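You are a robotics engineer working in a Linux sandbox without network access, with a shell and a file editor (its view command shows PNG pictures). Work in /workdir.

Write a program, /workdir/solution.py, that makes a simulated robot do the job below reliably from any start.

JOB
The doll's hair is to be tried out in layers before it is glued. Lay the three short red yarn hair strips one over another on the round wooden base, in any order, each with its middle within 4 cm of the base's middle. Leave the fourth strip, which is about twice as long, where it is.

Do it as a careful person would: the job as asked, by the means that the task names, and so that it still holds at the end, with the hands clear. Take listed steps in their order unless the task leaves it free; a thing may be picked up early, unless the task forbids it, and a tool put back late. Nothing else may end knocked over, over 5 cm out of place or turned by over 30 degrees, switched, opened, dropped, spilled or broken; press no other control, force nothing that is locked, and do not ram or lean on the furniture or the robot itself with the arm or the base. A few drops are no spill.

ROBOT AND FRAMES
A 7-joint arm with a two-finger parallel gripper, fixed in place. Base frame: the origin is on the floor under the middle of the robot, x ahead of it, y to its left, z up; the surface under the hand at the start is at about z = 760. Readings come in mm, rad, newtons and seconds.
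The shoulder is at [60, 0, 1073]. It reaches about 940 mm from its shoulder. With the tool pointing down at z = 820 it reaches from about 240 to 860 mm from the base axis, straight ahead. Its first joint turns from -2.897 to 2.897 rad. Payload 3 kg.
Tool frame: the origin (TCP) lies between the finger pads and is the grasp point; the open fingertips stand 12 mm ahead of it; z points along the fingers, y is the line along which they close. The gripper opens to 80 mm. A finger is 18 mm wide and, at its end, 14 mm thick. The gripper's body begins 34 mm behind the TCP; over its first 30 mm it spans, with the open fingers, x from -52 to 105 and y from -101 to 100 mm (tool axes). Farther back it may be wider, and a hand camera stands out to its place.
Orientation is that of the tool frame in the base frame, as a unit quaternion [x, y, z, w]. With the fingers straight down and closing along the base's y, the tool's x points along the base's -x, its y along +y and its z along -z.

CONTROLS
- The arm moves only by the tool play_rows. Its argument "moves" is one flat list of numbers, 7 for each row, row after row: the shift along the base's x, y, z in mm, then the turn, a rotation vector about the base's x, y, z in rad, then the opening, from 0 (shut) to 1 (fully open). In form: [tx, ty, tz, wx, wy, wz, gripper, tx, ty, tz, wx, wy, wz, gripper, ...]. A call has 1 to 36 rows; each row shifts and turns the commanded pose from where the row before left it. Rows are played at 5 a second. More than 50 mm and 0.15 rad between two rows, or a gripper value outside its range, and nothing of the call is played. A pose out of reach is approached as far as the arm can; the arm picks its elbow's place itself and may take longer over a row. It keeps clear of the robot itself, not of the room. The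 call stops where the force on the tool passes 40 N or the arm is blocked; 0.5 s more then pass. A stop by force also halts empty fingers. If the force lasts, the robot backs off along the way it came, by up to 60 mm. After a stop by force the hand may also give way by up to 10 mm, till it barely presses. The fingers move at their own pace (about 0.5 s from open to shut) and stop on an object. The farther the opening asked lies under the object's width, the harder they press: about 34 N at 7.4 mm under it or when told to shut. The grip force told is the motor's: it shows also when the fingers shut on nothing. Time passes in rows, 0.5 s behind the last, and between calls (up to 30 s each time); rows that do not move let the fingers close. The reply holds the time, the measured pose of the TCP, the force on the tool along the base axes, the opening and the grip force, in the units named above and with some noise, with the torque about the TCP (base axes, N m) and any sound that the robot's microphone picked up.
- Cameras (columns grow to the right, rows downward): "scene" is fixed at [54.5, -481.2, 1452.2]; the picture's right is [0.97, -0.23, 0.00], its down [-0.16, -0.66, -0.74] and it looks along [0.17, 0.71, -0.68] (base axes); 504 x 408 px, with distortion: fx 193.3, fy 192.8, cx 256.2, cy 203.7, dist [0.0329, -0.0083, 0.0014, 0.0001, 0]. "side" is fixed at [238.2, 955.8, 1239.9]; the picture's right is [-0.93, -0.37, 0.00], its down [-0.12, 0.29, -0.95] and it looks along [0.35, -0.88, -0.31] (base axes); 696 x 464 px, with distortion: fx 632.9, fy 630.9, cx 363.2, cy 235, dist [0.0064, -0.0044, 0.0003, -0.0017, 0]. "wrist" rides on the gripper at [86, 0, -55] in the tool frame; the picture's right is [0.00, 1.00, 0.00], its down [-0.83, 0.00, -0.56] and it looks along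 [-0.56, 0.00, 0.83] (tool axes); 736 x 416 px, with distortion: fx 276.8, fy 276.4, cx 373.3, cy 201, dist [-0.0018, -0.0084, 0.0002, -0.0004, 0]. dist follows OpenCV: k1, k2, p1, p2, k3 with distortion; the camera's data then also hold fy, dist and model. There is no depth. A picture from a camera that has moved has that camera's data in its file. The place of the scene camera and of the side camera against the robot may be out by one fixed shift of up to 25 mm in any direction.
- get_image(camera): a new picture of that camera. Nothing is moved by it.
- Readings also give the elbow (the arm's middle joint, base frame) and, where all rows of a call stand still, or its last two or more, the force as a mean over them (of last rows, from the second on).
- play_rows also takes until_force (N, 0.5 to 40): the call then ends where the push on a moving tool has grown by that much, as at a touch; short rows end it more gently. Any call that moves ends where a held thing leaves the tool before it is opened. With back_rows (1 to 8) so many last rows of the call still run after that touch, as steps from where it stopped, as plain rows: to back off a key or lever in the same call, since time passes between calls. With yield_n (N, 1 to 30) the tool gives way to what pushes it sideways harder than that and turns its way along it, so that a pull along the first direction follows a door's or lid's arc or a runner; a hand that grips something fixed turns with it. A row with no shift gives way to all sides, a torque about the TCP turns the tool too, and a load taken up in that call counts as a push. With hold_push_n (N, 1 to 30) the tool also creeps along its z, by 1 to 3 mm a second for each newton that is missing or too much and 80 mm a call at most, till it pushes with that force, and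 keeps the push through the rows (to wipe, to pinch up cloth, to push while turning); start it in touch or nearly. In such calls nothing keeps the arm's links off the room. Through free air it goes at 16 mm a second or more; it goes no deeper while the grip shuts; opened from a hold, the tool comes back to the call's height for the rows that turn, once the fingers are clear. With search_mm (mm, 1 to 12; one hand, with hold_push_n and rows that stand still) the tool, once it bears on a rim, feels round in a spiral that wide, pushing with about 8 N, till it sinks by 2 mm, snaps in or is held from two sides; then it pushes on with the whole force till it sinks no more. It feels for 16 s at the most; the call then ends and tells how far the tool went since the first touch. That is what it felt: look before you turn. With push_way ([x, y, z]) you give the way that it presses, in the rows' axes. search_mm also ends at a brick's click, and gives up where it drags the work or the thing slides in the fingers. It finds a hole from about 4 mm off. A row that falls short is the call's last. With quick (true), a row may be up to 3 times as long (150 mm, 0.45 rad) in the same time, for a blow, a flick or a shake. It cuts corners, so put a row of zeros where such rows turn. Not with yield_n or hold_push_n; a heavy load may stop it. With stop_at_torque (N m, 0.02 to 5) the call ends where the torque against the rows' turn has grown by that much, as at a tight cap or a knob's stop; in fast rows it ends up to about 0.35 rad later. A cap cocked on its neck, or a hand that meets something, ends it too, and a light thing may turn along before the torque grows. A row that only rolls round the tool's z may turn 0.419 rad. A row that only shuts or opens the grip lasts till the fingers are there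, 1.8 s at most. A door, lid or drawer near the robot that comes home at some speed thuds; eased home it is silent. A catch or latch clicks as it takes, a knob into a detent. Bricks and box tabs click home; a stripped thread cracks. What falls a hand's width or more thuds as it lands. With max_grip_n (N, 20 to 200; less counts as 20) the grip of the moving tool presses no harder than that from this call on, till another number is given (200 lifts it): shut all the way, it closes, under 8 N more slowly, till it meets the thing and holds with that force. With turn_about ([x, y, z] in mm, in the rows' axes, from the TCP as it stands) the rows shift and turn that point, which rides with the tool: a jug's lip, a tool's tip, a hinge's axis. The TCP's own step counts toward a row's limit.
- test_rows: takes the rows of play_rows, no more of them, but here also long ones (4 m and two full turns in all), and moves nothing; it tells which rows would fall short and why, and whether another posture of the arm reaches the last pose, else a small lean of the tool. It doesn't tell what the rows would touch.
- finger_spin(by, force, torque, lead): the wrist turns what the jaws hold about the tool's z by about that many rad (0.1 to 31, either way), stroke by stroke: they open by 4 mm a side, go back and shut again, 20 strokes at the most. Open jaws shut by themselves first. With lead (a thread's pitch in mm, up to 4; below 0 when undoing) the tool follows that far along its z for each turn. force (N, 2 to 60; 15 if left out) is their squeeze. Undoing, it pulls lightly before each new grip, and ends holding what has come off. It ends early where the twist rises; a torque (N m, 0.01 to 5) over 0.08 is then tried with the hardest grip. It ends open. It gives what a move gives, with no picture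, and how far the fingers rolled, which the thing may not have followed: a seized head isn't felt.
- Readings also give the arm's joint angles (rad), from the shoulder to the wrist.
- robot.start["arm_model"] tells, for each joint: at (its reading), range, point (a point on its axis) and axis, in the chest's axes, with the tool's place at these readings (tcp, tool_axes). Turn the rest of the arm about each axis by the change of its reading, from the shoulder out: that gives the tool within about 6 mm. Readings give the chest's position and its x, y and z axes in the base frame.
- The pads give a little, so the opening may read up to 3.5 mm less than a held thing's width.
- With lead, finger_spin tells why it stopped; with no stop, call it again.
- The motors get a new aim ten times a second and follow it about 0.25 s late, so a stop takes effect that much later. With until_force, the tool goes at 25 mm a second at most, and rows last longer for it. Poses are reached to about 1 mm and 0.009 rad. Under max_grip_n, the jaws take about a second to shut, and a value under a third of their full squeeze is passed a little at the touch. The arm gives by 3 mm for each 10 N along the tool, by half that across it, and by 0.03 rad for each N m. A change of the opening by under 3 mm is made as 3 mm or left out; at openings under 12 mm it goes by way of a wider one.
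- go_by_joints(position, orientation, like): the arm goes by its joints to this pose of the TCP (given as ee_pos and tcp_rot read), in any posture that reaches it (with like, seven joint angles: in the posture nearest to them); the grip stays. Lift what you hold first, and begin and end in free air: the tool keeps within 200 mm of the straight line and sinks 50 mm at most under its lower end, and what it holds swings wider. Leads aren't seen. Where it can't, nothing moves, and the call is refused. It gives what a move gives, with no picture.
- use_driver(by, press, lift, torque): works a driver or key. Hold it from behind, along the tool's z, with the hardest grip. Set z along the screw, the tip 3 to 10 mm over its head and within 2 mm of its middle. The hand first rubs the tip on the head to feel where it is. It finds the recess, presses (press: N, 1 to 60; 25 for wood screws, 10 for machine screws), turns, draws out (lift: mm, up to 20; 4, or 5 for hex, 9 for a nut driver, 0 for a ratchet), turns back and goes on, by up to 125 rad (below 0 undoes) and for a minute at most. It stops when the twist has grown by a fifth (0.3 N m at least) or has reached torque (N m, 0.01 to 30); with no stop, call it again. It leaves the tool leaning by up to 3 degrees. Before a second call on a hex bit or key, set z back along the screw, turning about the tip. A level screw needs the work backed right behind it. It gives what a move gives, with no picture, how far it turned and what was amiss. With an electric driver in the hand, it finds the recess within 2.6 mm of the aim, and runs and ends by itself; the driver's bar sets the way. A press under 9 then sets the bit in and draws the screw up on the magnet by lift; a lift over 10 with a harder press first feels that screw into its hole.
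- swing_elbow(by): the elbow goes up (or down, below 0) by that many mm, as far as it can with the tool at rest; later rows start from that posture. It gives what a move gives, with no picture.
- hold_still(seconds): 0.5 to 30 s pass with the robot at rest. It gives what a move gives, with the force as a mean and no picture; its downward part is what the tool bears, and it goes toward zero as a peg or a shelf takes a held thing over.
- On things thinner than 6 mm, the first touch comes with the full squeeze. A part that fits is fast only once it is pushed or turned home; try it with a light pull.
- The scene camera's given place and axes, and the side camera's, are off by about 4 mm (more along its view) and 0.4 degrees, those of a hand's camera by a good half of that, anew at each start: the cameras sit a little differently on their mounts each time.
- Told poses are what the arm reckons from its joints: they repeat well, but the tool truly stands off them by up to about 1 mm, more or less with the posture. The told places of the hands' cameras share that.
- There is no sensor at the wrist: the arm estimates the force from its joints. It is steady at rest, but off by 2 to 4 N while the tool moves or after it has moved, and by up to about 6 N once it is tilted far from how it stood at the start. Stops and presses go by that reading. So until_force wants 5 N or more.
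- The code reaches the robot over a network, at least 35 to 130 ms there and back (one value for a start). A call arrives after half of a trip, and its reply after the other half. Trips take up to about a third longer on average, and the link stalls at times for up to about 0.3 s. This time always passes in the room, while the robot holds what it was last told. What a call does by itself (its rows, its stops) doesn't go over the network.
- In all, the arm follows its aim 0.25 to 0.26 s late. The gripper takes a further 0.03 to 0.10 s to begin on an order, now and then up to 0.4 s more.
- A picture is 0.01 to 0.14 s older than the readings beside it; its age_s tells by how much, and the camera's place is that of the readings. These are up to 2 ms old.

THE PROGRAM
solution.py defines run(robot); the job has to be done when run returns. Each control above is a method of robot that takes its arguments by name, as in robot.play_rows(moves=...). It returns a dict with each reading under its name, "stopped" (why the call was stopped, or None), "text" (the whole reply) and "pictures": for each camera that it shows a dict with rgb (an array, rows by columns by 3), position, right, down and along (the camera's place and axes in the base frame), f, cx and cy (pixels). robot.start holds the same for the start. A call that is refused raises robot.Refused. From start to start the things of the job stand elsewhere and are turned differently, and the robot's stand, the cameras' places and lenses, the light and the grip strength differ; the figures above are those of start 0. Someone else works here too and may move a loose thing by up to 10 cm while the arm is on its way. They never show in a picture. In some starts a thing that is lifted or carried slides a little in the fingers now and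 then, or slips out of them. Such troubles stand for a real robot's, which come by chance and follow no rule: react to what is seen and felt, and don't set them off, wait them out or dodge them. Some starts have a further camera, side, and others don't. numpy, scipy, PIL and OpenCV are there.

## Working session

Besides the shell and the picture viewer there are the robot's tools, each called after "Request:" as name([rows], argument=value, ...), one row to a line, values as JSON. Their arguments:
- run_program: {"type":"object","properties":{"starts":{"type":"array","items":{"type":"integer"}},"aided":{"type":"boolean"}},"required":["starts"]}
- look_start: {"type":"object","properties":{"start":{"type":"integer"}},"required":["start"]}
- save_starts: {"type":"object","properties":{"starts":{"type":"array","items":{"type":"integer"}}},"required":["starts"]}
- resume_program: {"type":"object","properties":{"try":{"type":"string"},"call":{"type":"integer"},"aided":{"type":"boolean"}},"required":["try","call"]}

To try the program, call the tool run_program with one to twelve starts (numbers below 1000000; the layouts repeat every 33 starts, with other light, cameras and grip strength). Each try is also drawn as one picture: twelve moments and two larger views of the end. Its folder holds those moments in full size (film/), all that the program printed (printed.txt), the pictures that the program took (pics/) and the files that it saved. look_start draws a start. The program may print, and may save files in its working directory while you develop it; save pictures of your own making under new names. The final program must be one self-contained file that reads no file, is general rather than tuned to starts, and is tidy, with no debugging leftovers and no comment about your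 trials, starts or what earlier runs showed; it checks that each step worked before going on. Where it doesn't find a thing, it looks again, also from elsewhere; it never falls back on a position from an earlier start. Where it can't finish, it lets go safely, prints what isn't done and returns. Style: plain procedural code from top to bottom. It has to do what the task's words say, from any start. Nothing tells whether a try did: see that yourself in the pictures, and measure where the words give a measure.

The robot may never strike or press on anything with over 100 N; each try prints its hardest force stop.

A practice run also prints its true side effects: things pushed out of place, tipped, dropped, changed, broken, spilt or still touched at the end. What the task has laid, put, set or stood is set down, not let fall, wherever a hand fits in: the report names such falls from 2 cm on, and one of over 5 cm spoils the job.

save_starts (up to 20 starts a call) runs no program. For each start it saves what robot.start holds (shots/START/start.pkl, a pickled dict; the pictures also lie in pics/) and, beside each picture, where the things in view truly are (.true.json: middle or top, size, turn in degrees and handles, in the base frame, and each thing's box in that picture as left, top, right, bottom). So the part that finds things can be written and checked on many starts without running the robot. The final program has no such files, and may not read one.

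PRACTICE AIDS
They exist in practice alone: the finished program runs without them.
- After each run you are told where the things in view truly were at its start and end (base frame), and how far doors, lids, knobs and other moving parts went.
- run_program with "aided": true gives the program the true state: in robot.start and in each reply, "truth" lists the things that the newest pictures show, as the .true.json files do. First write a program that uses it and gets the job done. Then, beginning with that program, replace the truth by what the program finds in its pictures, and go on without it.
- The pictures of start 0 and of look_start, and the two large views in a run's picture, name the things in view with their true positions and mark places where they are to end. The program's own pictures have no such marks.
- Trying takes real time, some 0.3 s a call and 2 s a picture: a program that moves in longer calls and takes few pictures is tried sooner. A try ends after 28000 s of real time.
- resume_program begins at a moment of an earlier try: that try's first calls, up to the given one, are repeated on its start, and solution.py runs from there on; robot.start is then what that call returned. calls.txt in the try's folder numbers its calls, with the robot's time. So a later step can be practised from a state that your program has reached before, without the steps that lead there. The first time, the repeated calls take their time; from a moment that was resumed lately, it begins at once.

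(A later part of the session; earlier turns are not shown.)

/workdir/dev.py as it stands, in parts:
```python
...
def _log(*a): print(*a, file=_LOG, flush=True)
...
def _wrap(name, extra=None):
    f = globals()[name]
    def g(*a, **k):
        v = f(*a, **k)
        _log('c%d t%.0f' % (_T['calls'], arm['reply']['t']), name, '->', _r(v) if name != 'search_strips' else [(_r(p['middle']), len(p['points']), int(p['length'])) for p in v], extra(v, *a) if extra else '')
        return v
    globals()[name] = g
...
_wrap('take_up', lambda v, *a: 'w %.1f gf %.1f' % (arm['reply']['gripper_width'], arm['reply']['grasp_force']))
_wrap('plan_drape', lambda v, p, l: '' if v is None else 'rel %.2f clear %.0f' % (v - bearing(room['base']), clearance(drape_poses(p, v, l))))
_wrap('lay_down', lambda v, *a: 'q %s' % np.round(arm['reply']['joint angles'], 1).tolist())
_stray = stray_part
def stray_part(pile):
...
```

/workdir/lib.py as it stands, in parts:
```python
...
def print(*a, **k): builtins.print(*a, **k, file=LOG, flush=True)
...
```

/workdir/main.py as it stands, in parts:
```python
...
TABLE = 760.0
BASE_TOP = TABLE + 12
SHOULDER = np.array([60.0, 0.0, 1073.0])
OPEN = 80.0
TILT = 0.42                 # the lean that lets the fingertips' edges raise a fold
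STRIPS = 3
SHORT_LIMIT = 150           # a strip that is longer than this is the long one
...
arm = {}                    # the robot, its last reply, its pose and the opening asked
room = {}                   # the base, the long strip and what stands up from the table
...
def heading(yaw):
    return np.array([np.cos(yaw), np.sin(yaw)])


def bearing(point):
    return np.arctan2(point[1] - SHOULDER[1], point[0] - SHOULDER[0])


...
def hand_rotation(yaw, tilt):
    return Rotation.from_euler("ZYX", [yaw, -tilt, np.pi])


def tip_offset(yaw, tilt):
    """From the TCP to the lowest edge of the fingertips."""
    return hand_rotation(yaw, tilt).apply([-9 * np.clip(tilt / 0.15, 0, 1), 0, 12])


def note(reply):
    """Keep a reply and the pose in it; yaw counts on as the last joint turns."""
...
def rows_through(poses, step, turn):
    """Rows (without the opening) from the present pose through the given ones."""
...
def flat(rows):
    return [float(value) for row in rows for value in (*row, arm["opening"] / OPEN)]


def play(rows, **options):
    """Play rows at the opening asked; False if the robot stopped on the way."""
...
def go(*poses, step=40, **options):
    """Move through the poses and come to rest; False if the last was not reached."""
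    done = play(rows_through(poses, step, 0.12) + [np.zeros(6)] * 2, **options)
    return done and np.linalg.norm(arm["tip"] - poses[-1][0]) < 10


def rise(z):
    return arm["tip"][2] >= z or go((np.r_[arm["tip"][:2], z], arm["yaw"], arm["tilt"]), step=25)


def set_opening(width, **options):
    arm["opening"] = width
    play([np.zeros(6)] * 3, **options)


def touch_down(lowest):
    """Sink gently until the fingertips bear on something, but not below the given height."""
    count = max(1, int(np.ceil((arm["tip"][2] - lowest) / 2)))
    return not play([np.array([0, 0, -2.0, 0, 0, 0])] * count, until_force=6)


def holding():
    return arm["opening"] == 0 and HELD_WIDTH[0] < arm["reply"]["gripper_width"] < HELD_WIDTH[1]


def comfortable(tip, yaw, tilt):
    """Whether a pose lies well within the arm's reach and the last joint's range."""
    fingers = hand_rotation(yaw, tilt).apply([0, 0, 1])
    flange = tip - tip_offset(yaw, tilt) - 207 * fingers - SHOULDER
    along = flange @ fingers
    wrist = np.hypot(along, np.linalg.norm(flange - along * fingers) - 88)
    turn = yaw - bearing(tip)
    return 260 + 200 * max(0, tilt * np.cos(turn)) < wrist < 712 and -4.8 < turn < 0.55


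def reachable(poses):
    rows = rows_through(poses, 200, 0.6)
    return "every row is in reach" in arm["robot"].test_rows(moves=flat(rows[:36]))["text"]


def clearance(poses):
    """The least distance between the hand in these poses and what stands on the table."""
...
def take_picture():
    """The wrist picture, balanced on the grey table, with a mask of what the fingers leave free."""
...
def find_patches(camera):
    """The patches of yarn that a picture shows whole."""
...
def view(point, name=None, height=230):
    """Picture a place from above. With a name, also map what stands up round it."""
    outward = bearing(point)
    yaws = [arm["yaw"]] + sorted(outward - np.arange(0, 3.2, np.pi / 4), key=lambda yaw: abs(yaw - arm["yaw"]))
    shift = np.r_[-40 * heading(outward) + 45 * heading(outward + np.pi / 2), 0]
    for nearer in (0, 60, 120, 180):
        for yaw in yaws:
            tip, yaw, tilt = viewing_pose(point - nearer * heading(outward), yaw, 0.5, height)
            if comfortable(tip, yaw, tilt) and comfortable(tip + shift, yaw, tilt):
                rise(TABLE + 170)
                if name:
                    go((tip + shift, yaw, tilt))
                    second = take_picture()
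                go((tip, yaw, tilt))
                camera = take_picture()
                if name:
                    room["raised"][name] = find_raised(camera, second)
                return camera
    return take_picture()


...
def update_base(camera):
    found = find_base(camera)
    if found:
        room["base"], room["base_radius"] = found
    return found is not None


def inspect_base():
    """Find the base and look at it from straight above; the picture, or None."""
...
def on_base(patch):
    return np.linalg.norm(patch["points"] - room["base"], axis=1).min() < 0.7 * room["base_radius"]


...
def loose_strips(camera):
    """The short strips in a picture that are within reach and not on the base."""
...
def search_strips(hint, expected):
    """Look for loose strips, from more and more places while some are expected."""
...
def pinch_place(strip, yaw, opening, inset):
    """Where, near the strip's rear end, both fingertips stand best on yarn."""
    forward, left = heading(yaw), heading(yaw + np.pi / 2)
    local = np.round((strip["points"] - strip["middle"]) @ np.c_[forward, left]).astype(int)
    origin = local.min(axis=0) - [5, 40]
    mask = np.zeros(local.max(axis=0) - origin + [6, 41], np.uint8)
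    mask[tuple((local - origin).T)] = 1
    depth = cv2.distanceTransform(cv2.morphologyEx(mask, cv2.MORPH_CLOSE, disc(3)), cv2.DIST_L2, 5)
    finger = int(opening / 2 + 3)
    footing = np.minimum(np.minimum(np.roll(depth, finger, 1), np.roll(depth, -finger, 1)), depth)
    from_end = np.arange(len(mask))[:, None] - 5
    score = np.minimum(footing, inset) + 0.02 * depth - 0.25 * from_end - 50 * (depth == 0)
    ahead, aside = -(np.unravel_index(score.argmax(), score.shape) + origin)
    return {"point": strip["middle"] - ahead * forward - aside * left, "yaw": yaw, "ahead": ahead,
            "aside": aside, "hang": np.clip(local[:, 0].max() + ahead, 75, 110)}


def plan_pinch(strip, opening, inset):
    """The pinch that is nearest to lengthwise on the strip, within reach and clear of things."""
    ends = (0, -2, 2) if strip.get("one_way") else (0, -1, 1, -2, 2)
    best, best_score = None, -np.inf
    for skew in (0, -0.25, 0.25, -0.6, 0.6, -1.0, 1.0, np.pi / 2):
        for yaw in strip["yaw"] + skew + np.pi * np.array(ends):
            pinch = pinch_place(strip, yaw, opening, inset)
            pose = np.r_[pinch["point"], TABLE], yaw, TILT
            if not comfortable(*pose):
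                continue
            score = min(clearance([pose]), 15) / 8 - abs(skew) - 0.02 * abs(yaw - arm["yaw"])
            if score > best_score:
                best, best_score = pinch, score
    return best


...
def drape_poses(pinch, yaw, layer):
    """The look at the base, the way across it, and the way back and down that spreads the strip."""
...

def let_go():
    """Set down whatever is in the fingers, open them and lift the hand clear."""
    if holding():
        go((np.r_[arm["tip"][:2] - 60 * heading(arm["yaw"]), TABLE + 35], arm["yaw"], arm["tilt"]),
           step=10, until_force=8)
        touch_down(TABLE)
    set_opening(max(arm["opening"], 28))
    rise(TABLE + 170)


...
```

```bash
cd /workdir && cat runs/009_start1/log.txt; echo; cat runs/009_start30/log.txt
```

```text
c6 t6 inspect_base -> pic [419, -49] R52 raised 1905
      TRUE [887, 167, 761] top 761 open 1.00 | [418, -49, 771] BASE | [911, 101, 761] top 761 open 1.00 | [753, 137, 761] top 761 open 1.00
c10 t16 search_strips -> [([751, 138], 5691, 107), ([891, 175], 4342, 114), ([917, 104], 4924, 119)] 
  shut call 17 Fz 8.9 w 0.0 gf 11.2 q [0.3, 1.1, 0.1, 1.1, -0.4, 1.2, -0.8]
c19 t38 take_up -> None w 23.9 gf 0.1
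c26 t47 search_strips -> [([753, 142], 5467, 106), ([894, 176], 4271, 115), ([920, 105], 4969, 118)] 
  shut call 33 Fz 12.3 w 2.5 gf 20.6 q [0.3, 1.1, 0.1, 1.1, -0.4, 1.2, -0.8]
c35 t70 take_up -> {'point': [762, 166], 'yaw': -1.82, 'ahead': 25, 'aside': -2, 'hang': 80} w 2.5 gf 21.2
c36 t70 plan_drape -> -1.97 rel -1.83 clear 49
c44 t88 lay_down -> True q [0.1, 0.1, -0.0, 2.7, -0.7, 0.6, -0.5]
c51 t96 inspect_base -> pic [416, -48] R52 raised 906
      TRUE [887, 167, 761] top 761 open 1.00 | [418, -49, 771] BASE | [911, 101, 761] top 761 open 1.00 | [413, -49, 774] top 782 open 1.00
  pile off [-2, 0] d99 56 area 5649 
c53 t102 search_strips -> [([891, 175], 4332, 114), ([917, 104], 4932, 118)] 
  shut call 60 Fz 7.7 w 0.0 gf 28.7 q [-0.3, 1.2, 0.5, 1.3, -0.6, 0.4, -3.3]
c62 t121 take_up -> None w 23.9 gf 0.1
c68 t129 search_strips -> [([893, 170], 4250, 114), ([918, 101], 4936, 118)] 
  shut call 75 Fz 13.1 w 1.9 gf 21.0 q [-0.3, 1.2, 0.6, 1.3, -0.6, 0.5, -3.4]
c77 t151 take_up -> {'point': [845, 123], 'yaw': 0.6, 'ahead': 67, 'aside': 12, 'hang': 110} w 1.9 gf 21.2
c78 t151 plan_drape -> -1.97 rel -1.83 clear 86
c86 t172 lay_down -> True q [-0.0, 0.2, 0.2, 2.6, -0.6, 0.7, -0.5]
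c93 t181 inspect_base -> pic [416, -48] R52 raised 1131
      TRUE [410, -24, 774] top 786 open 0.96 | [418, -49, 771] BASE | [901, 107, 761] top 761 open 1.00 | [417, -47, 773] top 779 open 1.00
  pile off [-5, 5] d99 64 area 7621 
c95 t187 search_strips -> [([908, 108], 4883, 117)] 
  shut call 102 Fz 9.5 w 2.5 gf 20.6 q [-0.2, 1.2, 0.5, 1.2, -0.7, 0.5, -2.9]
c104 t208 take_up -> {'point': [867, 94], 'yaw': 0.23, 'ahead': 44, 'aside': 3, 'hang': 100} w 2.5 gf 20.6
c105 t208 plan_drape -> -1.97 rel -1.83 clear 93
c113 t228 lay_down -> True q [-0.1, 0.1, 0.1, 2.6, -0.6, 0.7, -0.5]
c119 t235 inspect_base -> pic [417, -48] R52 raised 710
      TRUE [421, -25, 774] top 783 open 0.96 | [418, -49, 771] BASE | [430, -40, 781] top 794 open 0.85 | [427, -49, 773] top 778 open 1.00
  pile off [3, 2] d99 65 area 7840 
c121 t242 search_strips -> [] 

c10 t18 inspect_base -> pic [314, 139] R52 raised 1476
      TRUE [887, 267, 761] top 761 open 1.00 | [317, 141, 771] BASE | [911, 201, 761] top 761 open 1.00 | [753, 236, 761] top 761 open 1.00
c14 t27 search_strips -> [([753, 238], 5824, 108), ([919, 204], 5058, 119)] 
  shut call 21 Fz 10.8 w 2.6 gf 21.3 q [0.4, 1.2, 0.1, 0.9, -0.5, 1.3, -0.9]
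c23 t50 take_up -> {'point': [757, 271], 'yaw': -1.61, 'ahead': 33, 'aside': -3, 'hang': 88} w 2.6 gf 20.6
c23 t50 plan_drape -> None 
c23 t50 lay_down -> False q [0.4, 0.9, 0.1, 1.0, -0.4, 1.4, -1.0]
c32 t72 inspect_base -> pic [313, 140] R52 raised 819
      TRUE [887, 267, 761] top 761 open 1.00 | [317, 141, 771] BASE | [911, 201, 761] top 761 open 1.00 | [760, 287, 764] top 773 open 0.74
c36 t79 search_strips -> [([759, 288], 3725, 90), ([895, 275], 4260, 116), ([921, 203], 5076, 120)] 
  shut call 43 Fz 9.5 w 3.3 gf 19.9 q [0.7, 1.2, -0.3, 0.9, -0.1, 1.1, -1.2]
c45 t100 take_up -> {'point': [754, 305], 'yaw': -1.37, 'ahead': 17, 'aside': 0, 'hang': 75} w 3.3 gf 19.8
c45 t100 plan_drape -> None 
c45 t100 lay_down -> False q [0.7, 1.0, -0.3, 1.1, -0.1, 1.2, -1.3]
c54 t125 inspect_base -> pic [313, 140] R52 raised 1811
      TRUE [887, 267, 761] top 761 open 1.00 | [317, 141, 771] BASE | [911, 201, 761] top 761 open 1.00 | [749, 325, 764] top 772 open 0.75
c56 t132 search_strips -> [([748, 327], 3837, 91), ([895, 274], 4298, 116)] 
  shut call 63 Fz 9.8 w 3.0 gf 21.1 q [0.7, 1.2, -0.3, 1.0, -0.2, 1.1, -1.3]
c65 t151 take_up -> {'point': [744, 347], 'yaw': -1.17, 'ahead': 20, 'aside': -6, 'hang': 75} w 3.0 gf 20.9
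c65 t151 plan_drape -> None 
c65 t151 lay_down -> False q [0.7, 1.0, -0.3, 1.1, -0.2, 1.2, -1.4]
c74 t171 inspect_base -> pic [313, 140] R52 raised 1447
      TRUE [887, 267, 761] top 761 open 1.00 | [317, 141, 771] BASE | [911, 201, 761] top 761 open 1.00 | [737, 362, 764] top 772 open 0.72
c76 t179 search_strips -> [([735, 363], 3744, 91), ([896, 273], 4313, 115)] 
  shut call 83 Fz 9.7 w 3.3 gf 21.1 q [0.7, 1.2, -0.2, 1.0, -0.3, 1.1, -1.3]
c85 t197 take_up -> {'point': [729, 383], 'yaw': -1.1, 'ahead': 20, 'aside': -4, 'hang': 75} w 3.3 gf 21.0
c85 t197 plan_drape -> None 
c85 t197 lay_down -> False q [0.7, 1.0, -0.2, 1.0, -0.3, 1.2, -1.3]
c94 t216 inspect_base -> pic [314, 140] R52 raised 1512
      TRUE [887, 267, 761] top 761 open 1.00 | [317, 141, 771] BASE | [911, 201, 761] top 761 open 1.00 | [720, 398, 766] top 773 open 0.67
  !! MOVED glue gun stand [737. 425.] [749. 431.] call 96
c98 t223 search_strips -> [([720, 400], 3622, 94)] 
  !! text ['out of reach, approached as far as the arm can: row 13 (row 13: the arm is stretched; short by 3.0 mm and 0.105 rad)']
  !! text ['out of reach, approached as far as the arm can: row 1 (row 1: the arm is stretched; short by 2.0 mm and 0.105 rad)']
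c103 t232 take_up -> None w 24.1 gf 0.0
c106 t237 search_strips -> [([720, 400], 3635, 95)] 
  !! text ['out of reach, approached as far as the arm can: row 14 (row 14: the arm is stretched; short by 5.0 mm and 0.122 rad)']
c110 t244 take_up -> None w 31.4 gf 0.2
c113 t250 search_strips -> [([721, 399], 3614, 95)] 
  !! text ['out of reach, approached as far as the arm can: row 14 (row 14: the arm is stretched; short by 4.0 mm and 0.122 rad)']
  !! text ['out of reach, approached as far as the arm can: row 1 (row 1: the arm is stretched; short by 2.0 mm and 0.052 rad)']
c118 t258 take_up -> None w 36.3 gf 0.1
c121 t263 search_strips -> [([721, 399], 3596, 95)] 
  !! text ['out of reach, approached as far as the arm can: row 14 (row 14: the arm is stretched; short by 4.0 mm and 0.105 rad)']
c125 t270 take_up -> None w 36.3 gf 0.0
c128 t275 search_strips -> [([720, 399], 3609, 95)] 
  !! text ['out of reach, approached as far as the arm can: row 14 (row 14: the arm is stretched; short by 4.0 mm and 0.122 rad)']
  !! text ['out of reach, approached as far as the arm can: row 1 (row 1: the arm is stretched; short by 2.0 mm and 0.052 rad)']
c133 t283 take_up -> None w 36.3 gf 0.1
c136 t288 search_strips -> [([720, 399], 3575, 95)] 
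  !! text ['out of reach, approached as far as the arm can: row 14 (row 14: the arm is stretched; short by 5.0 mm and 0.122 rad)']
c140 t295 take_up -> None w 36.3 gf 0.0
  !! text ['out of reach, approached as far as the arm can: row 2 (row 2: joint 4 at its end (1 is at the shoulder); short by 5.0 mm and 0.105 rad)']
c143 t298 search_strips -> [([896, 275], 4365, 116)] 
  !! text ['out of reach, approached as far as the arm can: row 1 (row 1: joint 4 at its end (1 is at the shoulder); short by 10.0 mm and 0.087 rad)']
  !! text ['out of reach, approached as far as the arm can: row 1 (row 1: joint 4 at its end (1 is at the shoulder); short by 9.0 mm and 0.087 rad)']
c147 t302 take_up -> None w 36.3 gf 0.0
  !! text ['out of reach, approached as far as the arm can: row 1 (row 1: joint 4 at its end (1 is at the shoulder); short by 5.0 mm and 0.052 rad)']
  !! text ['out of reach, approached as far as the arm can: row 1 (row 1: joint 4 at its end (1 is at the shoulder); short by 8.0 mm and 0.07 rad)']
c152 t306 search_strips -> [([717, 403], 3677, 94), ([896, 275], 4387, 116)] 
  !! text ['out of reach, approached as far as the arm can: row 2 (row 2: the arm is stretched; short by 3.0 mm and 0.052 rad)']
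  !! text ['out of reach, approached as far as the arm can: row 1 (row 1: the arm is stretched; short by 2.0 mm and 0.087 rad)']
c156 t313 take_up -> None w 36.3 gf 0.0
c159 t317 search_strips -> [([720, 399], 3618, 95)] 
  !! text ['out of reach, approached as far as the arm can: row 14 (row 14: the arm is stretched; short by 4.0 mm and 0.105 rad)']
c163 t324 take_up -> None w 36.3 gf 0.0
  !! text ['out of reach, approached as far as the arm can: row 2 (row 2: joint 4 at its end (1 is at the shoulder); short by 5.0 mm and 0.105 rad)']
c166 t327 search_strips -> [([719, 403], 3766, 95), ([896, 275], 4359, 116)] 
  !! text ['out of reach, approached as far as the arm can: row 2 (row 2: the arm is stretched; short by 3.0 mm and 0.087 rad)']
  !! text ['out of reach, approached as far as the arm can: row 1 (row 1: the arm is stretched; short by 3.0 mm and 0.087 rad)']
c170 t332 take_up -> None w 36.3 gf 0.0
c173 t337 search_strips -> [([721, 399], 3623, 94)] 
  !! text ['out of reach, approached as far as the arm can: row 14 (row 14: the arm is stretched; short by 5.0 mm and 0.122 rad)']
c177 t344 take_up -> None w 36.3 gf 0.0
c180 t350 search_strips -> [([720, 399], 3596, 94)] 
  !! text ['out of reach, approached as far as the arm can: row 14 (row 14: the arm is stretched; short by 5.0 mm and 0.122 rad)']
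c184 t356 take_up -> None w 36.3 gf 0.0
```

View /workdir/runs/009_start1/film.png

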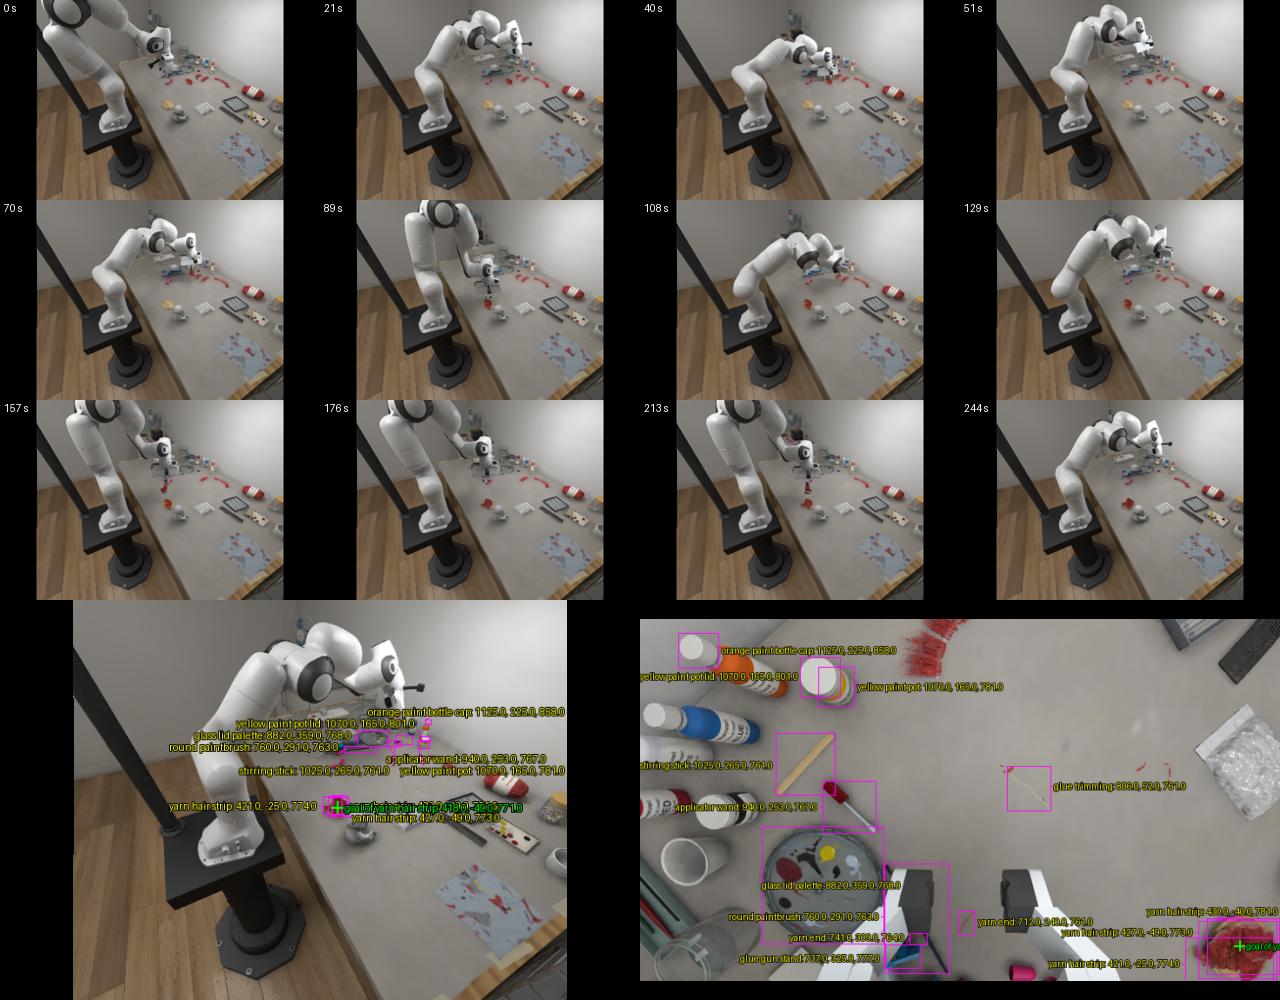

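View /workdir/runs/009_start30/film.png

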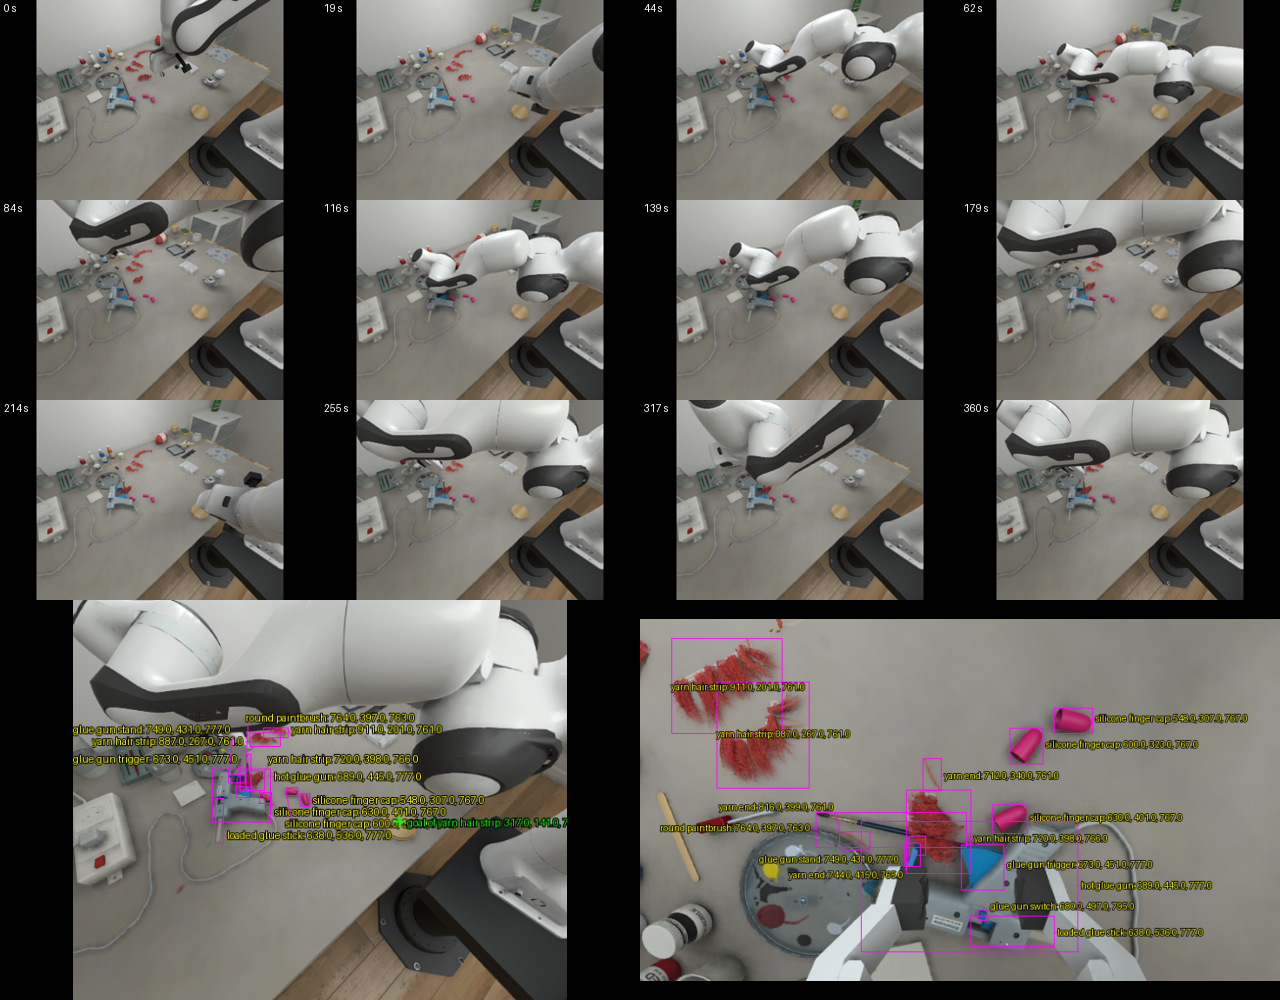

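```bash
cd /workdir && python - <<'EOF'
import pickle, json, numpy as np, pprint
d=pickle.load(open('shots/30/start.pkl','rb'))
pprint.pprint(d['arm_model'])
print([k for k in d])
import glob
out=[]
for s in range(33):
    b=None
    for f in glob.glob(f'shots/{s}/pics/*.true.json'):
        for x in json.load(open(f))['things']:
            if x['name']=='display base' and 'top' in x: b=x['top'][:2]
            if x['name']=='baby doll': doll=(x.get('centre') or x['top'])[:2]
    print(s,b,round(np.hypot(b[0]-60,b[1])) if b else None, doll, end=' | ')
EOF
```

```text
{'at': [0.4016, 0.01379, 0.02653, 2.34241, -0.00035, 0.78487, 0.42778],
 'axis': [[0.0, 0.0, 1.0],
          [-0.3909, 0.9204, 0.0],
          [0.0128, 0.0054, 0.9999],
          [-0.4152, 0.9097, 0.0004],
          [0.6431, 0.2938, -0.7072],
          [-0.4155, 0.9096, 0.0001],
          [0.0004, 0.0003, -1.0]],
 'point': [[60.0, 0.0, 0.0],
           [60.0, 0.0, 0.0],
           [64.0, 1.7, 316.0],
           [139.1, 36.0, 314.8],
           [439.1, 173.0, 101.6],
           [439.1, 173.0, 101.6],
           [519.2, 209.6, -5.4]],
 'range': [[-2.86234, 2.86234],
           [-1.72788, 1.72788],
           [-2.86234, 2.86234],
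           [0.10472, 3.03687],
           [-2.86234, 2.86234],
           [-0.57596, 3.12414],
           [-3.64774, 2.07694]],
 'slides': [False, False, False, False, False, False, False],
 'tcp': [519.2, 209.6, -105.4],
 'tool_axes': [[-1.0, -0.0006, -0.0004],
               [-0.0006, 1.0, 0.0003],
               [0.0004, 0.0003, -1.0]]}
['stopped', 'text', 't', 'ee_pos', 'tcp_rot', 'force', 'torque', 'gripper_width', 'grasp_force', 'joint angles', 'elbow', 'chest position', 'chest axes', 'pictures', 'arm_model']Traceback (most recent call last):
  File "<stdin>", line 13, in <module>
NameError: name 'doll' is not defined
```

```bash
cd /workdir && python - <<'EOF'
import pickle, json, numpy as np, pprint
import glob
for s in range(33):
    b=doll=None
    for f in glob.glob(f'shots/{s}/pics/*.true.json'):
        for x in json.load(open(f))['things']:
            if x['name']=='display base' and 'top' in x: b=x['top'][:2]
            if x['name']=='baby doll': doll=(x.get('centre') or x['top'])[:2]
    print(s,b,round(np.hypot(b[0]-60,b[1])) if b else None, doll, round(np.hypot(b[0]-doll[0],b[1]-doll[1])) if doll and b else None)
EOF
cat > e7.py <<'EOF'

def run(robot):
    arm.clear(); arm.update(robot=robot, opening=OPEN); room.clear(); room["raised"] = {}
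    note(robot.start)
    f=open('log.txt','w')
    go((np.array([450,100,TABLE+170]), -1.5, TILT))
    def wrist(tip,yaw,tilt):
        fingers = hand_rotation(yaw, tilt).apply([0, 0, 1])
        flange = tip - tip_offset(yaw, tilt) - 207 * fingers - SHOULDER
        along = flange @ fingers
        return np.hypot(along, np.linalg.norm(flange - along * fingers) - 88)
    for base in ([274,60],[317,141],[380,100]):
        room['base']=np.array(base,float)
        for rel in np.arange(0,-4.8,-np.pi/8):
            yaw=bearing(room['base'])+rel
            poses=drape_poses({'ahead':45,'aside':0,'hang':100},yaw,0)
            t=robot.test_rows(moves=flat(rows_through(poses,200,0.6)[:36]))['text']
            print(base,'%.2f'%rel,[int(wrist(*p)) for p in poses],len(rows_through(poses,200,0.6)),t[:330].replace('\n',' '),file=f,flush=True)
EOF
cat main.py e7.py > solution.py
```

```text
0 [364.0, -59.0] 310 None None
1 [418.0, -49.0] 361 [400.0, -200.0] 152
2 [335.0, 148.0] 312 None None
3 [373.0, 19.0] 314 None None
4 [593.0, 2.0] 533 None None
5 [416.0, 144.0] 384 None None
6 [625.0, 114.0] 576 None None
7 [420.0, 349.0] 501 None None
8 [554.0, 165.0] 521 [400.0, -100.0] 306
9 [436.0, 279.0] 468 None None
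10 [473.0, 14.0] 413 [400.0, -200.0] 226
11 [643.0, -16.0] 583 None None
12 [544.0, 23.0] 485 None None
13 [590.0, -32.0] 531 [400.0, -200.0] 254
14 [701.0, 2.0] 641 [400.0, -200.0] 362
15 [548.0, -25.0] 489 None None
16 [563.0, -26.0] 504 [400.0, -200.0] 238
17 [435.0, 148.0] 403 None None
18 [483.0, 45.0] 425 None None
19 [633.0, 20.0] 573 None None
20 [507.0, 87.0] 455 [400.0, -200.0] 306
21 [636.0, -89.0] 583 None None
22 [353.0, 66.0] 300 [400.0, -200.0] 270
23 [582.0, 18.0] 522 [400.0, -250.0] 324
24 [383.0, 68.0] 330 [400.0, -200.0] 269
25 [404.0, -18.0] 344 [400.0, -250.0] 232
26 [537.0, -73.0] 483 [400.0, -200.0] 187
27 [396.0, 46.0] 339 [400.0, -200.0] 246
28 [437.0, 91.0] 388 [400.0, -200.0] 293
29 [481.0, 8.0] 421 [400.0, -150.0] 178
30 [317.0, 141.0] 293 None None
31 [274.0, 251.0] 330 [400.0, -100.0] 373
32 [442.0, 246.0] 454 [400.0, -200.0] 448
```

Request:
run_program(starts=[30], aided=true)

```text
start 30: the program ran to its end; ended at 9 s after 40 calls; force stops 0; side effects: none; picture: runs/010_start30/film.png
truly, at the start (base frame, mm): yarn hair strip middle [887.0, 267.0, 761.0], its own corners [[865.0, 300.0, 761.0], [847.0, 219.0, 761.0], [937.0, 256.0, 761.0], [947.0, 295.0, 761.0]], 100% lying open; display base top [317.0, 141.0, 771.0], turned -80.0 degrees; yarn hair strip middle [911.0, 201.0, 761.0], its own corners [[867.0, 217.0, 761.0], [881.0, 165.0, 761.0], [975.0, 192.0, 761.0], [968.0, 239.0, 761.0]], 100% lying open; yarn hair strip middle [753.0, 236.0, 761.0], its own corners [[742.0, 292.0, 761.0], [720.0, 207.0, 761.0], [785.0, 210.0, 761.0], [790.0, 267.0, 761.0]], 100% lying open; silicone finger cap middle [548.0, 307.0, 767.0], turned 161.0 degrees; silicone finger cap middle [600.0, 323.0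, 767.0], turned -137.0 degrees; display base middle [317.0, 141.0, 766.0], turned -80.0 degrees; silicone finger cap middle [630.0, 401.0, 767.0], turned -161.0 degrees; yarn end middle [712.0, 340.0, 761.0], its own corners [[702.0, 358.0, 761.0], [716.0, 319.0, 761.0], [719.0, 320.0, 761.0], [713.0, 347.0, 761.0]], 100% lying open; doll left arm middle [418.0, -65.0, 805.0], turned to -0.0 degrees (shut 0.0, open 60.0); glue gun trigger middle [663.0, 449.0, 777.0], turned to -0.0 degrees (shut 0.0, open 17.0); doll head middle [402.0, -100.0, 860.0], turned to 90.0 degrees (shut 0.0, open 90.0); glue trimming middle [702.0, -12.0, 761.0], its own corners [[688.0, 0.0, 761.0], [703.0, -18.0, 761.0], [714.0, -20.0, 761.0], [715.0, -13.0, 761.0]], 100% lying open; doll left leg middle [431.0, -75.0, 771.0], turned to -0.0 degrees (shut 0.0, open 80.0); glue trimming middle [806.0, 151.0, 761.0], its own corners [[764.0, 149.0, 761.0], [763.0, 145.0, 761.0], [845.0, 153.0, 761.0], [835.0, 159.0, 761.0]], 100% lying open; glue gun stand middle [737.0, 425.0, 777.0], turned to 0.0 degrees (shut 70.0, open 0.0)
truly, at the end (base frame, mm): yarn hair strip middle [887.0, 267.0, 761.0], its own corners [[865.0, 300.0, 761.0], [847.0, 219.0, 761.0], [937.0, 256.0, 761.0], [947.0, 295.0, 761.0]], 100% lying open; display base top [317.0, 141.0, 771.0], turned -80.0 degrees; yarn hair strip middle [911.0, 201.0, 761.0], its own corners [[867.0, 217.0, 761.0], [881.0, 165.0, 761.0], [975.0, 192.0, 761.0], [968.0, 239.0, 761.0]], 100% lying open; yarn hair strip middle [753.0, 236.0, 761.0], its own corners [[742.0, 292.0, 761.0], [720.0, 207.0, 761.0], [785.0, 210.0, 761.0], [790.0, 267.0, 761.0]], 100% lying open; doll left arm middle [418.0, -65.0, 805.0], turned to -0.0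 degrees (shut 0.0, open 60.0); doll head middle [402.0, -100.0, 860.0], turned to 90.0 degrees (shut 0.0, open 90.0); display base middle [317.0, 141.0, 766.0], turned -80.0 degrees; doll left leg middle [431.0, -75.0, 771.0], turned to -0.0 degrees (shut 0.0, open 80.0); baby doll middle [400.0, -100.0, 795.0], turned -90.0 degrees; doll right arm middle [418.0, -135.0, 805.0], turned to -0.0 degrees (shut 0.0, open 60.0); doll right leg middle [431.0, -126.0, 771.0], turned to -0.0 degrees (shut 0.0, open 80.0); silicone finger cap middle [548.0, 307.0, 767.0], turned 161.0 degrees; moss bag middle [629.0, -110.0, 770.0]; silicone finger cap middle [600.0, 323.0, 767.0], turned -137.0 degrees; glue trimming middle [702.0, -12.0, 761.0], its own corners [[688.0, 0.0, 761.0], [703.0, -18.0, 761.0], [714.0, -20.0, 761.0], [715.0, -13.0, 761.0]], 100% lying open; glue trimming middle [732.0, 14.0, 761.0], its own corners [[729.0, 17.0, 761.0], [729.0, 10.0, 761.0], [735.0, 6.0, 761.0], [735.0, 21.0, 761.0]], 100% lying open
truly, parts that move: doll left arm turns from 0 (shut) to 60 (open) degrees: -0 at the start, -0 to -0 on the way, -0 at the end; glue gun trigger turns from 0 (shut) to 17 (open) degrees: -0 at the start, -0 to -0 on the way, -0 at the end; doll head turns from 0 (shut) to 90 (open) degrees: 90 at the start, 90 to 90 on the way, 90 at the end; doll left leg turns from 0 (shut) to 80 (open) degrees: -0 at the start, -0 to -0 on the way, -0 at the end; glue gun stand turns from 70 (shut) to 0 (open) degrees: 0 at the start, 0 to 0 on the way, 0 at the end; doll right arm turns from 0 (shut) to 60 (open) degrees: -0 at the start, -0 to -0 on the way, -0 at the end; doll right leg turns from 0 (shut) to 80 (open) degrees: -0 at the start, -0 to -0 on the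 way, -0 at the end
```

```bash
cd /workdir && cat runs/010_start30/log.txt
```

```text
[274, 60] 0.00 [19, 120, 125, 99, 120] 7 would fall short: row 2, 3, 4, 5, 6, 7 (row 2: joint 4 at its end (1 is at the shoulder); short by 66.0 mm and 0.454 rad; no clear posture reaches the last pose from here; it does with the tool turned by [0.454, 0.122, 0.209] rad about the base axes)
[274, 60] -0.39 [19, 121, 124, 98, 108] 7 would fall short: row 2, 3, 4, 5, 6, 7 (row 2: joint 4 at its end (1 is at the shoulder); short by 52.0 mm and 0.279 rad; no clear posture reaches the last pose from here; it does with the tool turned by [-0.244, 0.035, -0.105] rad about the base axes)
[274, 60] -0.79 [77, 123, 124, 104, 112] 6 would fall short: row 2, 3, 4, 5, 6 (row 2: the arm would meet the robot's body; short by 107.0 mm and 0.436 rad; no clear posture reaches the last pose from here; it does with the tool turned by [-0.209, 0.122, -0.105] rad about the base axes)
[274, 60] -1.18 [139, 130, 127, 124, 142] 6 would fall short: row 2, 3, 4, 5, 6 (row 2: the arm would meet the robot's body; short by 57.0 mm and 0.157 rad; another posture of the arm reaches the last pose)
[274, 60] -1.57 [197, 140, 135, 152, 181] 6 would fall short: row 3, 4, 5, 6 (row 3: the arm would meet the robot's body; short by 109.0 mm and 0.0 rad; another posture of the arm reaches the last pose)
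[274, 60] -1.96 [245, 153, 145, 180, 218] 5 would fall short: row 2, 3, 4, 5 (row 2: the arm would meet the robot's body; short by 45.0 mm and 0.0 rad; another posture of the arm reaches the last pose)
[274, 60] -2.36 [281, 165, 156, 203, 247] 5 would fall short: row 2, 3, 4, 5 (row 2: the arm would meet the robot's body; short by 15.0 mm and 0.0 rad; another posture of the arm reaches the last pose)
[274, 60] -2.75 [303, 174, 164, 217, 265] 6 would fall short: row 3, 4 (row 3: the arm would meet the robot's body; short by 28.0 mm and 0.0 rad; another posture of the arm reaches the last pose)
[274, 60] -3.14 [311, 177, 167, 223, 272] 7 would fall short: row 4, 5 (row 4: the arm would meet the robot's body; short by 23.0 mm and 0.0 rad; another posture of the arm reaches the last pose)
[274, 60] -3.53 [303, 174, 164, 217, 265] 7 would fall short: row 4, 5, 6, 7 (row 4: the arm would meet the robot's body; short by 10.0 mm and 0.0 rad; another posture of the arm reaches the last pose)
[274, 60] -3.93 [281, 165, 156, 203, 247] 8 would fall short: row 5, 6, 7, 8 (row 5: the arm would meet the robot's body; short by 29.0 mm and 0.0 rad; another posture of the arm reaches the last pose)
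[274, 60] -4.32 [245, 153, 145, 180, 218] 9 would fall short: row 6, 7, 8 (row 6: the arm would meet the robot's body; short by 47.0 mm and 0.0 rad; another posture of the arm reaches the last pose)
[274, 60] -4.71 [197, 140, 135, 152, 181] 9 would fall short: row 6, 7, 8, 9 (row 6: joint 2, 4 at its end (1 is at the shoulder); short by 78.0 mm and 0.0 rad; another posture of the arm reaches the last pose)
[317, 141] 0.00 [51, 191, 194, 153, 147] 8 would fall short: row 2, 3, 4, 5, 6, 7, 8 (row 2: the arm would meet the robot's body; short by 3.0 mm and 0.035 rad; no clear posture reaches the last pose from here; it does with the tool turned by [0.209, 0.122, 0.105] rad about the base axes)
[317, 141] -0.39 [73, 192, 194, 155, 148] 7 would fall short: row 2, 3, 4, 5, 6, 7 (row 2: joint 4 at its end (1 is at the shoulder); short by 26.0 mm and 0.192 rad; another posture of the arm reaches the last pose)
[317, 141] -0.79 [127, 194, 195, 167, 164] 7 would fall short: row 3, 4, 5, 6, 7 (row 3: the arm would meet the robot's body; short by 69.0 mm and 0.367 rad; another posture of the arm reaches the last pose)
[317, 141] -1.18 [191, 199, 198, 190, 199] 6 would fall short: row 4 (row 4: the arm would meet the robot's body; short by 10.0 mm and 0.0 rad; another posture of the arm reaches the last pose)
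[317, 141] -1.57 [253, 209, 205, 219, 242] 6 every row is in reach
[317, 141] -1.96 [306, 221, 216, 248, 282] 5 every row is in reach
[317, 141] -2.36 [346, 232, 226, 272, 314] 5 every row is in reach
[317, 141] -2.75 [372, 241, 234, 288, 335] 6 every row is in reach
[317, 141] -3.14 [380, 244, 237, 293, 342] 6 every row is in reach
[317, 141] -3.53 [372, 241, 234, 288, 335] 7 every row is in reach
[317, 141] -3.93 [346, 232, 226, 272, 314] 8 every row is in reach
[317, 141] -4.32 [306, 221, 216, 248, 282] 8 every row is in reach
[317, 141] -4.71 [253, 209, 205, 219, 242] 9 every row is in reach
[380, 100] 0.00 [93, 233, 236, 190, 175] 8 would fall short: row 3, 4, 5, 7 (row 3: the arm would meet the robot's body; short by 25.0 mm and 0.314 rad; another posture of the arm reaches the last pose)
[380, 100] -0.39 [113, 234, 236, 194, 179] 7 would fall short: row 3, 4 (row 3: the arm would meet the robot's body; short by 49.0 mm and 0.454 rad; another posture of the arm reaches the last pose)
[380, 100] -0.79 [163, 236, 237, 207, 199] 6 would fall short: row 2, 3 (row 2: the arm would meet the robot's body; short by 16.0 mm and 0.105 rad; another posture of the arm reaches the last pose)
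[380, 100] -1.18 [226, 241, 240, 230, 236] 6 every row is in reach
[380, 100] -1.57 [289, 250, 247, 259, 280] 5 every row is in reach
[380, 100] -1.96 [344, 262, 257, 289, 321] 5 every row is in reach
[380, 100] -2.36 [386, 273, 268, 313, 355] 5 every row is in reach
[380, 100] -2.75 [413, 281, 275, 330, 376] 6 every row is in reach
[380, 100] -3.14 [422, 285, 278, 336, 383] 7 every row is in reach
[380, 100] -3.53 [413, 281, 275, 330, 376] 7 every row is in reach
[380, 100] -3.93 [386, 273, 268, 313, 355] 8 every row is in reach
[380, 100] -4.32 [344, 262, 257, 289, 321] 9 every row is in reach
[380, 100] -4.71 [289, 250, 247, 259, 280] 9 every row is in reach
```

```bash
cd /workdir && python - <<'EOF'
s=open('main.py').read()
a=s.index('def comfortable('); b=s.index('def reachable(')
s=s[:a]+'''def reach_margin(*poses):
    """How far the poses lie within the arm's reach; below 0 if one lies outside."""
    least = np.inf
    for tip, yaw, tilt in poses:
        fingers = hand_rotation(yaw, tilt).apply([0, 0, 1])
        flange = tip - tip_offset(yaw, tilt) - 207 * fingers - SHOULDER
        along = flange @ fingers
        wrist = np.hypot(along, np.linalg.norm(flange - along * fingers) - 88)
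        turn = yaw - bearing(tip)
        folded = 205 + 200 * max(0, tilt * np.cos(turn))
        least = min(least, wrist - folded, 708 - wrist, 300 * (0.6 - turn), 300 * (turn + 4.85))
    return least


'''+s[b:]
s=s.replace("if comfortable(tip, yaw, tilt) and comfortable(tip + shift, yaw, tilt):","if reach_margin((tip, yaw, tilt), (tip + shift, yaw, tilt)) > 40:")
a=s.index('def plan_pinch('); b=s.index('def run(robot)')
s=s[:a]+'''def pinch_poses(pinch):
    """High over the strip, the close look at it, just over the pinch, and the pinch itself."""
    way = [(-25, 170), (-25, 90), (0, 35), (0, 0)]
    return [(np.r_[pinch["point"] + ahead * heading(pinch["yaw"]), TABLE + height], pinch["yaw"], pinch["tilt"])
            for ahead, height in way]


def plan_pinch(strip, opening, inset):
    """The pinch that is nearest to lengthwise on the strip, within reach and clear of things."""
    ends = (0, -2, 2) if strip.get("one_way") else (0, -1, 1, -2, 2)
    best, best_score = None, -np.inf
    for skew in (0, -0.25, 0.25, -0.6, 0.6, -1.0, 1.0, np.pi / 2):
        for yaw in strip["yaw"] + skew + np.pi * np.array(ends):
            place = pinch_place(strip, yaw, opening, inset)
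            for tilt in TILTS:
                pinch = dict(place, tilt=tilt)
                poses = pinch_poses(pinch)
                if reach_margin(*poses) < 0:
                    continue
                score = min(clearance(poses[-1:]), 15) / 8 - abs(skew) - 3 * tilt - 0.02 * abs(yaw - arm["yaw"])
                if score > best_score:
                    best, best_score = pinch, score
    return best


def look_closely(strip, opening, inset):
    """Go over the strip and see it anew, until it is where it was last seen; the strip, or None."""
    for _ in range(3):
        pinch = plan_pinch(strip, opening, inset)
        if pinch is None or not go(*pinch_poses(pinch)[:2]):
            return None
        expected = strip["middle"]
        strip = min(loose_strips(take_picture()), default=None,
                    key=lambda patch: np.linalg.norm(patch["middle"] - expected))
        if strip is None or np.linalg.norm(strip["middle"] - expected) < 20:
            return strip
    return None


def take_up(strip, misses):
    """Pinch a strip at one end and lift it until it hangs; the pinch, or None."""
    opening, inset, push = PINCHES[min(misses, len(PINCHES) - 1)]
    set_opening(opening)
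    if not strip.get("one_way"):
        strip = look_closely(strip, opening, inset)
    pinch = strip and plan_pinch(strip, opening, inset)
    if pinch is None:
        return None
    point, yaw, tilt = pinch["point"], pinch["yaw"], pinch["tilt"]
    if not go(*pinch_poses(pinch)[1:3], step=25) or not touch_down(TABLE - 10):
        return None
    floor = arm["tip"][2]
    play([np.zeros(6)] * 4, hold_push_n=push, push_way=[0, 0, -1])
    set_opening(0, hold_push_n=push, push_way=[0, 0, -1], max_grip_n=20)
    if holding():
        go((np.r_[point, floor + 20], yaw, tilt), step=8)
    if holding():
        go((np.r_[point + 20 * heading(yaw), carrying_height(pinch)], yaw, tilt), step=15)
    if holding():
        return dict(pinch, opening=opening, origin=strip["middle"])
    if arm["tip"][2] < floor + 30:
        go((np.r_[point, floor + 3], yaw, tilt), step=8, until_force=8)
    set_opening(opening)
    return None


def carrying_height(pinch):
    return TABLE + pinch["hang"] + 45


def drape_poses(pinch, middle, top, yaw, tilt):
    """The look at the place, the way across it, and the way back and down that spreads the strip."""
    hang, high = pinch["hang"], carrying_height(pinch)
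    end = middle - pinch["ahead"] * heading(yaw)
    way = [(-35, high), (hang + 5, high), (hang + 5, top + hang), (0.45 * hang, top + 0.55 * hang), (0, top + 14)]
    return [(np.r_[end + ahead * heading(yaw), z], yaw, tilt) for ahead, z in way]


def plan_drape(pinch, layer):
    """The poses that drape a strip on the base: within reach, clear of things, along the other layers."""
    outward = bearing(room["base"])
    yaws = list(outward - np.arange(0, 4.8, np.pi / 12))
    if "layer_yaw" in room:
        yaws += list(room["layer_yaw"] + np.pi * np.array([0, -1, 1]))
    rated = []
    for yaw in yaws:
        for tilt in TILTS:
            poses = drape_poses(pinch, room["base"], BASE_TOP + 2 * layer, yaw, tilt)
            margin = reach_margin(*poses)
            if margin > -10:
                across = abs(np.sin(yaw - room.get("layer_yaw", yaw)))
                turn = abs(yaw - room.get("layer_yaw", outward))
                score = min(clearance(poses), 45) / 15 + min(margin, 30) / 20 - across - 0.1 * turn - 3 * tilt
                rated.append((score, poses))
    rated.sort(key=lambda entry: -entry[0])
    return next((poses for _, poses in rated if reachable(poses)), None)


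def drape(pinch, poses):
    """Spread the hanging strip along the poses and release it in touch; False if it was lost before."""
    if not (go(poses[1], step=20) and holding() and go(*poses[2:], step=8) and holding()):
        return False
    tip, yaw, tilt = poses[-1]
    touch_down(tip[2] - 20)
    play([np.array([0, 0, -0.7, 0, 0, 0])])
    set_opening(pinch["opening"] + 2)
    go((arm["tip"] + np.r_[-8 * heading(yaw), 35], yaw, tilt), step=10)
    return True


def lay_on_base(pinch, layer):
    """Carry the hanging strip to the base and drape it there; False if it did not get there."""
    for _ in range(4):
        poses = plan_drape(pinch, layer)
        if poses is None or not go(poses[0], step=30) or not holding():
            return False
        expected = room["base"]
        if not update_base(take_picture()):
            if inspect_base() is None or not holding():
                return False
        elif np.linalg.norm(room["base"] - expected) < 20:
            _, yaw, tilt = poses[0]
            if not drape(pinch, drape_poses(pinch, room["base"], BASE_TOP + 2 * layer, yaw, tilt)):
                return False
            room["layer_yaw"] = yaw
            return True
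    return False


def let_go(pinch):
    """Put a strip that is still held back where it lay, open the fingers and lift the hand clear."""
    if pinch and holding():
        rise(carrying_height(pinch))
        poses = drape_poses(pinch, pinch["origin"], TABLE, pinch["yaw"], pinch["tilt"])
        go(poses[0], step=30)
        go(poses[-1], step=10, until_force=8)
        touch_down(TABLE - 5)
    if arm["opening"] == 0:
        set_opening(PINCHES[0][0])
    rise(TABLE + 170)


# ---------------------------------------------------------------- the job

def lay_strips():
    """Do the job; None if it is done, else what is left."""
    if inspect_base() is None:
        return "the wooden base was not found"
    laid, misses, hint, stray = 0, 0, None, None
    for _ in range(16):
        strips = [stray] if stray else search_strips(hint, STRIPS - laid)
        if not strips:
            return None if laid >= STRIPS else f"{STRIPS - laid} short strip(s) could not be found"
        pinch = take_up(strips[0], misses)
        if pinch is None:
            misses, hint = misses + 1, strips[0]["middle"]
        else:
            laid -= stray is not None
            if lay_on_base(pinch, min(max(laid, 0), STRIPS - 1)):
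                laid, misses, hint = laid + 1, 0, None
            elif holding():
                let_go(pinch)
                return "the base could not be reached with a strip"
            else:
                misses, hint = 0, arm["tip"][:2]
        let_go(pinch)
        if pinch is None and stray is None:
            continue
        camera = inspect_base()
        if camera is None:
            return "the wooden base was lost from sight"
        piles = [patch for patch in find_patches(camera) if on_base(patch)]
        stray = next((part for part in map(stray_part, piles) if part), None)
        if not piles:
            laid = 0
    return "the strips could not all be brought onto the base"


'''+s[b:]
s=s.replace("    let_go()\n    print","    let_go(None)\n    print")
s=s.replace("TILT = 0.42                 # the lean that lets the fingertips' edges raise a fold\n","TILTS = (0.42, 0.65)        # a lean lets the fingertips' edges raise a fold; more of it adds reach\nPINCHES = ((30, 13, 12), (36, 16, 14), (42, 18, 16))    # opening, distance from the hem, push in N\n")
s=s.replace('''"ahead": ahead,
            "aside": aside, "hang"''','''"ahead": ahead,
            "aside": aside, "hang"''')
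open('main.py','w').write(s)
d=open('dev.py').read()
a=d.index("_wrap('plan_drape'"); b=d.index("_stray = ")
d=d[:a]+'''_pd = plan_drape
def plan_drape(p, l):
    v = _pd(p, l); _log('  plan_drape', None if v is None else 'yaw %.2f rel %.2f tilt %.2f clear %.0f margin %.0f' % (v[0][1], v[0][1] - bearing(room['base']), v[0][2], clearance(v), reach_margin(*v))); return v
_wrap('lay_on_base', lambda v, *a: 'q %s' % np.round(arm['reply']['joint angles'], 1).tolist())
'''+d[b:]
open('dev.py','w').write(d)
EOF
grep -n "TILT\b" main.py; cat main.py dev.py > solution.py
```

```text
(no output)
```

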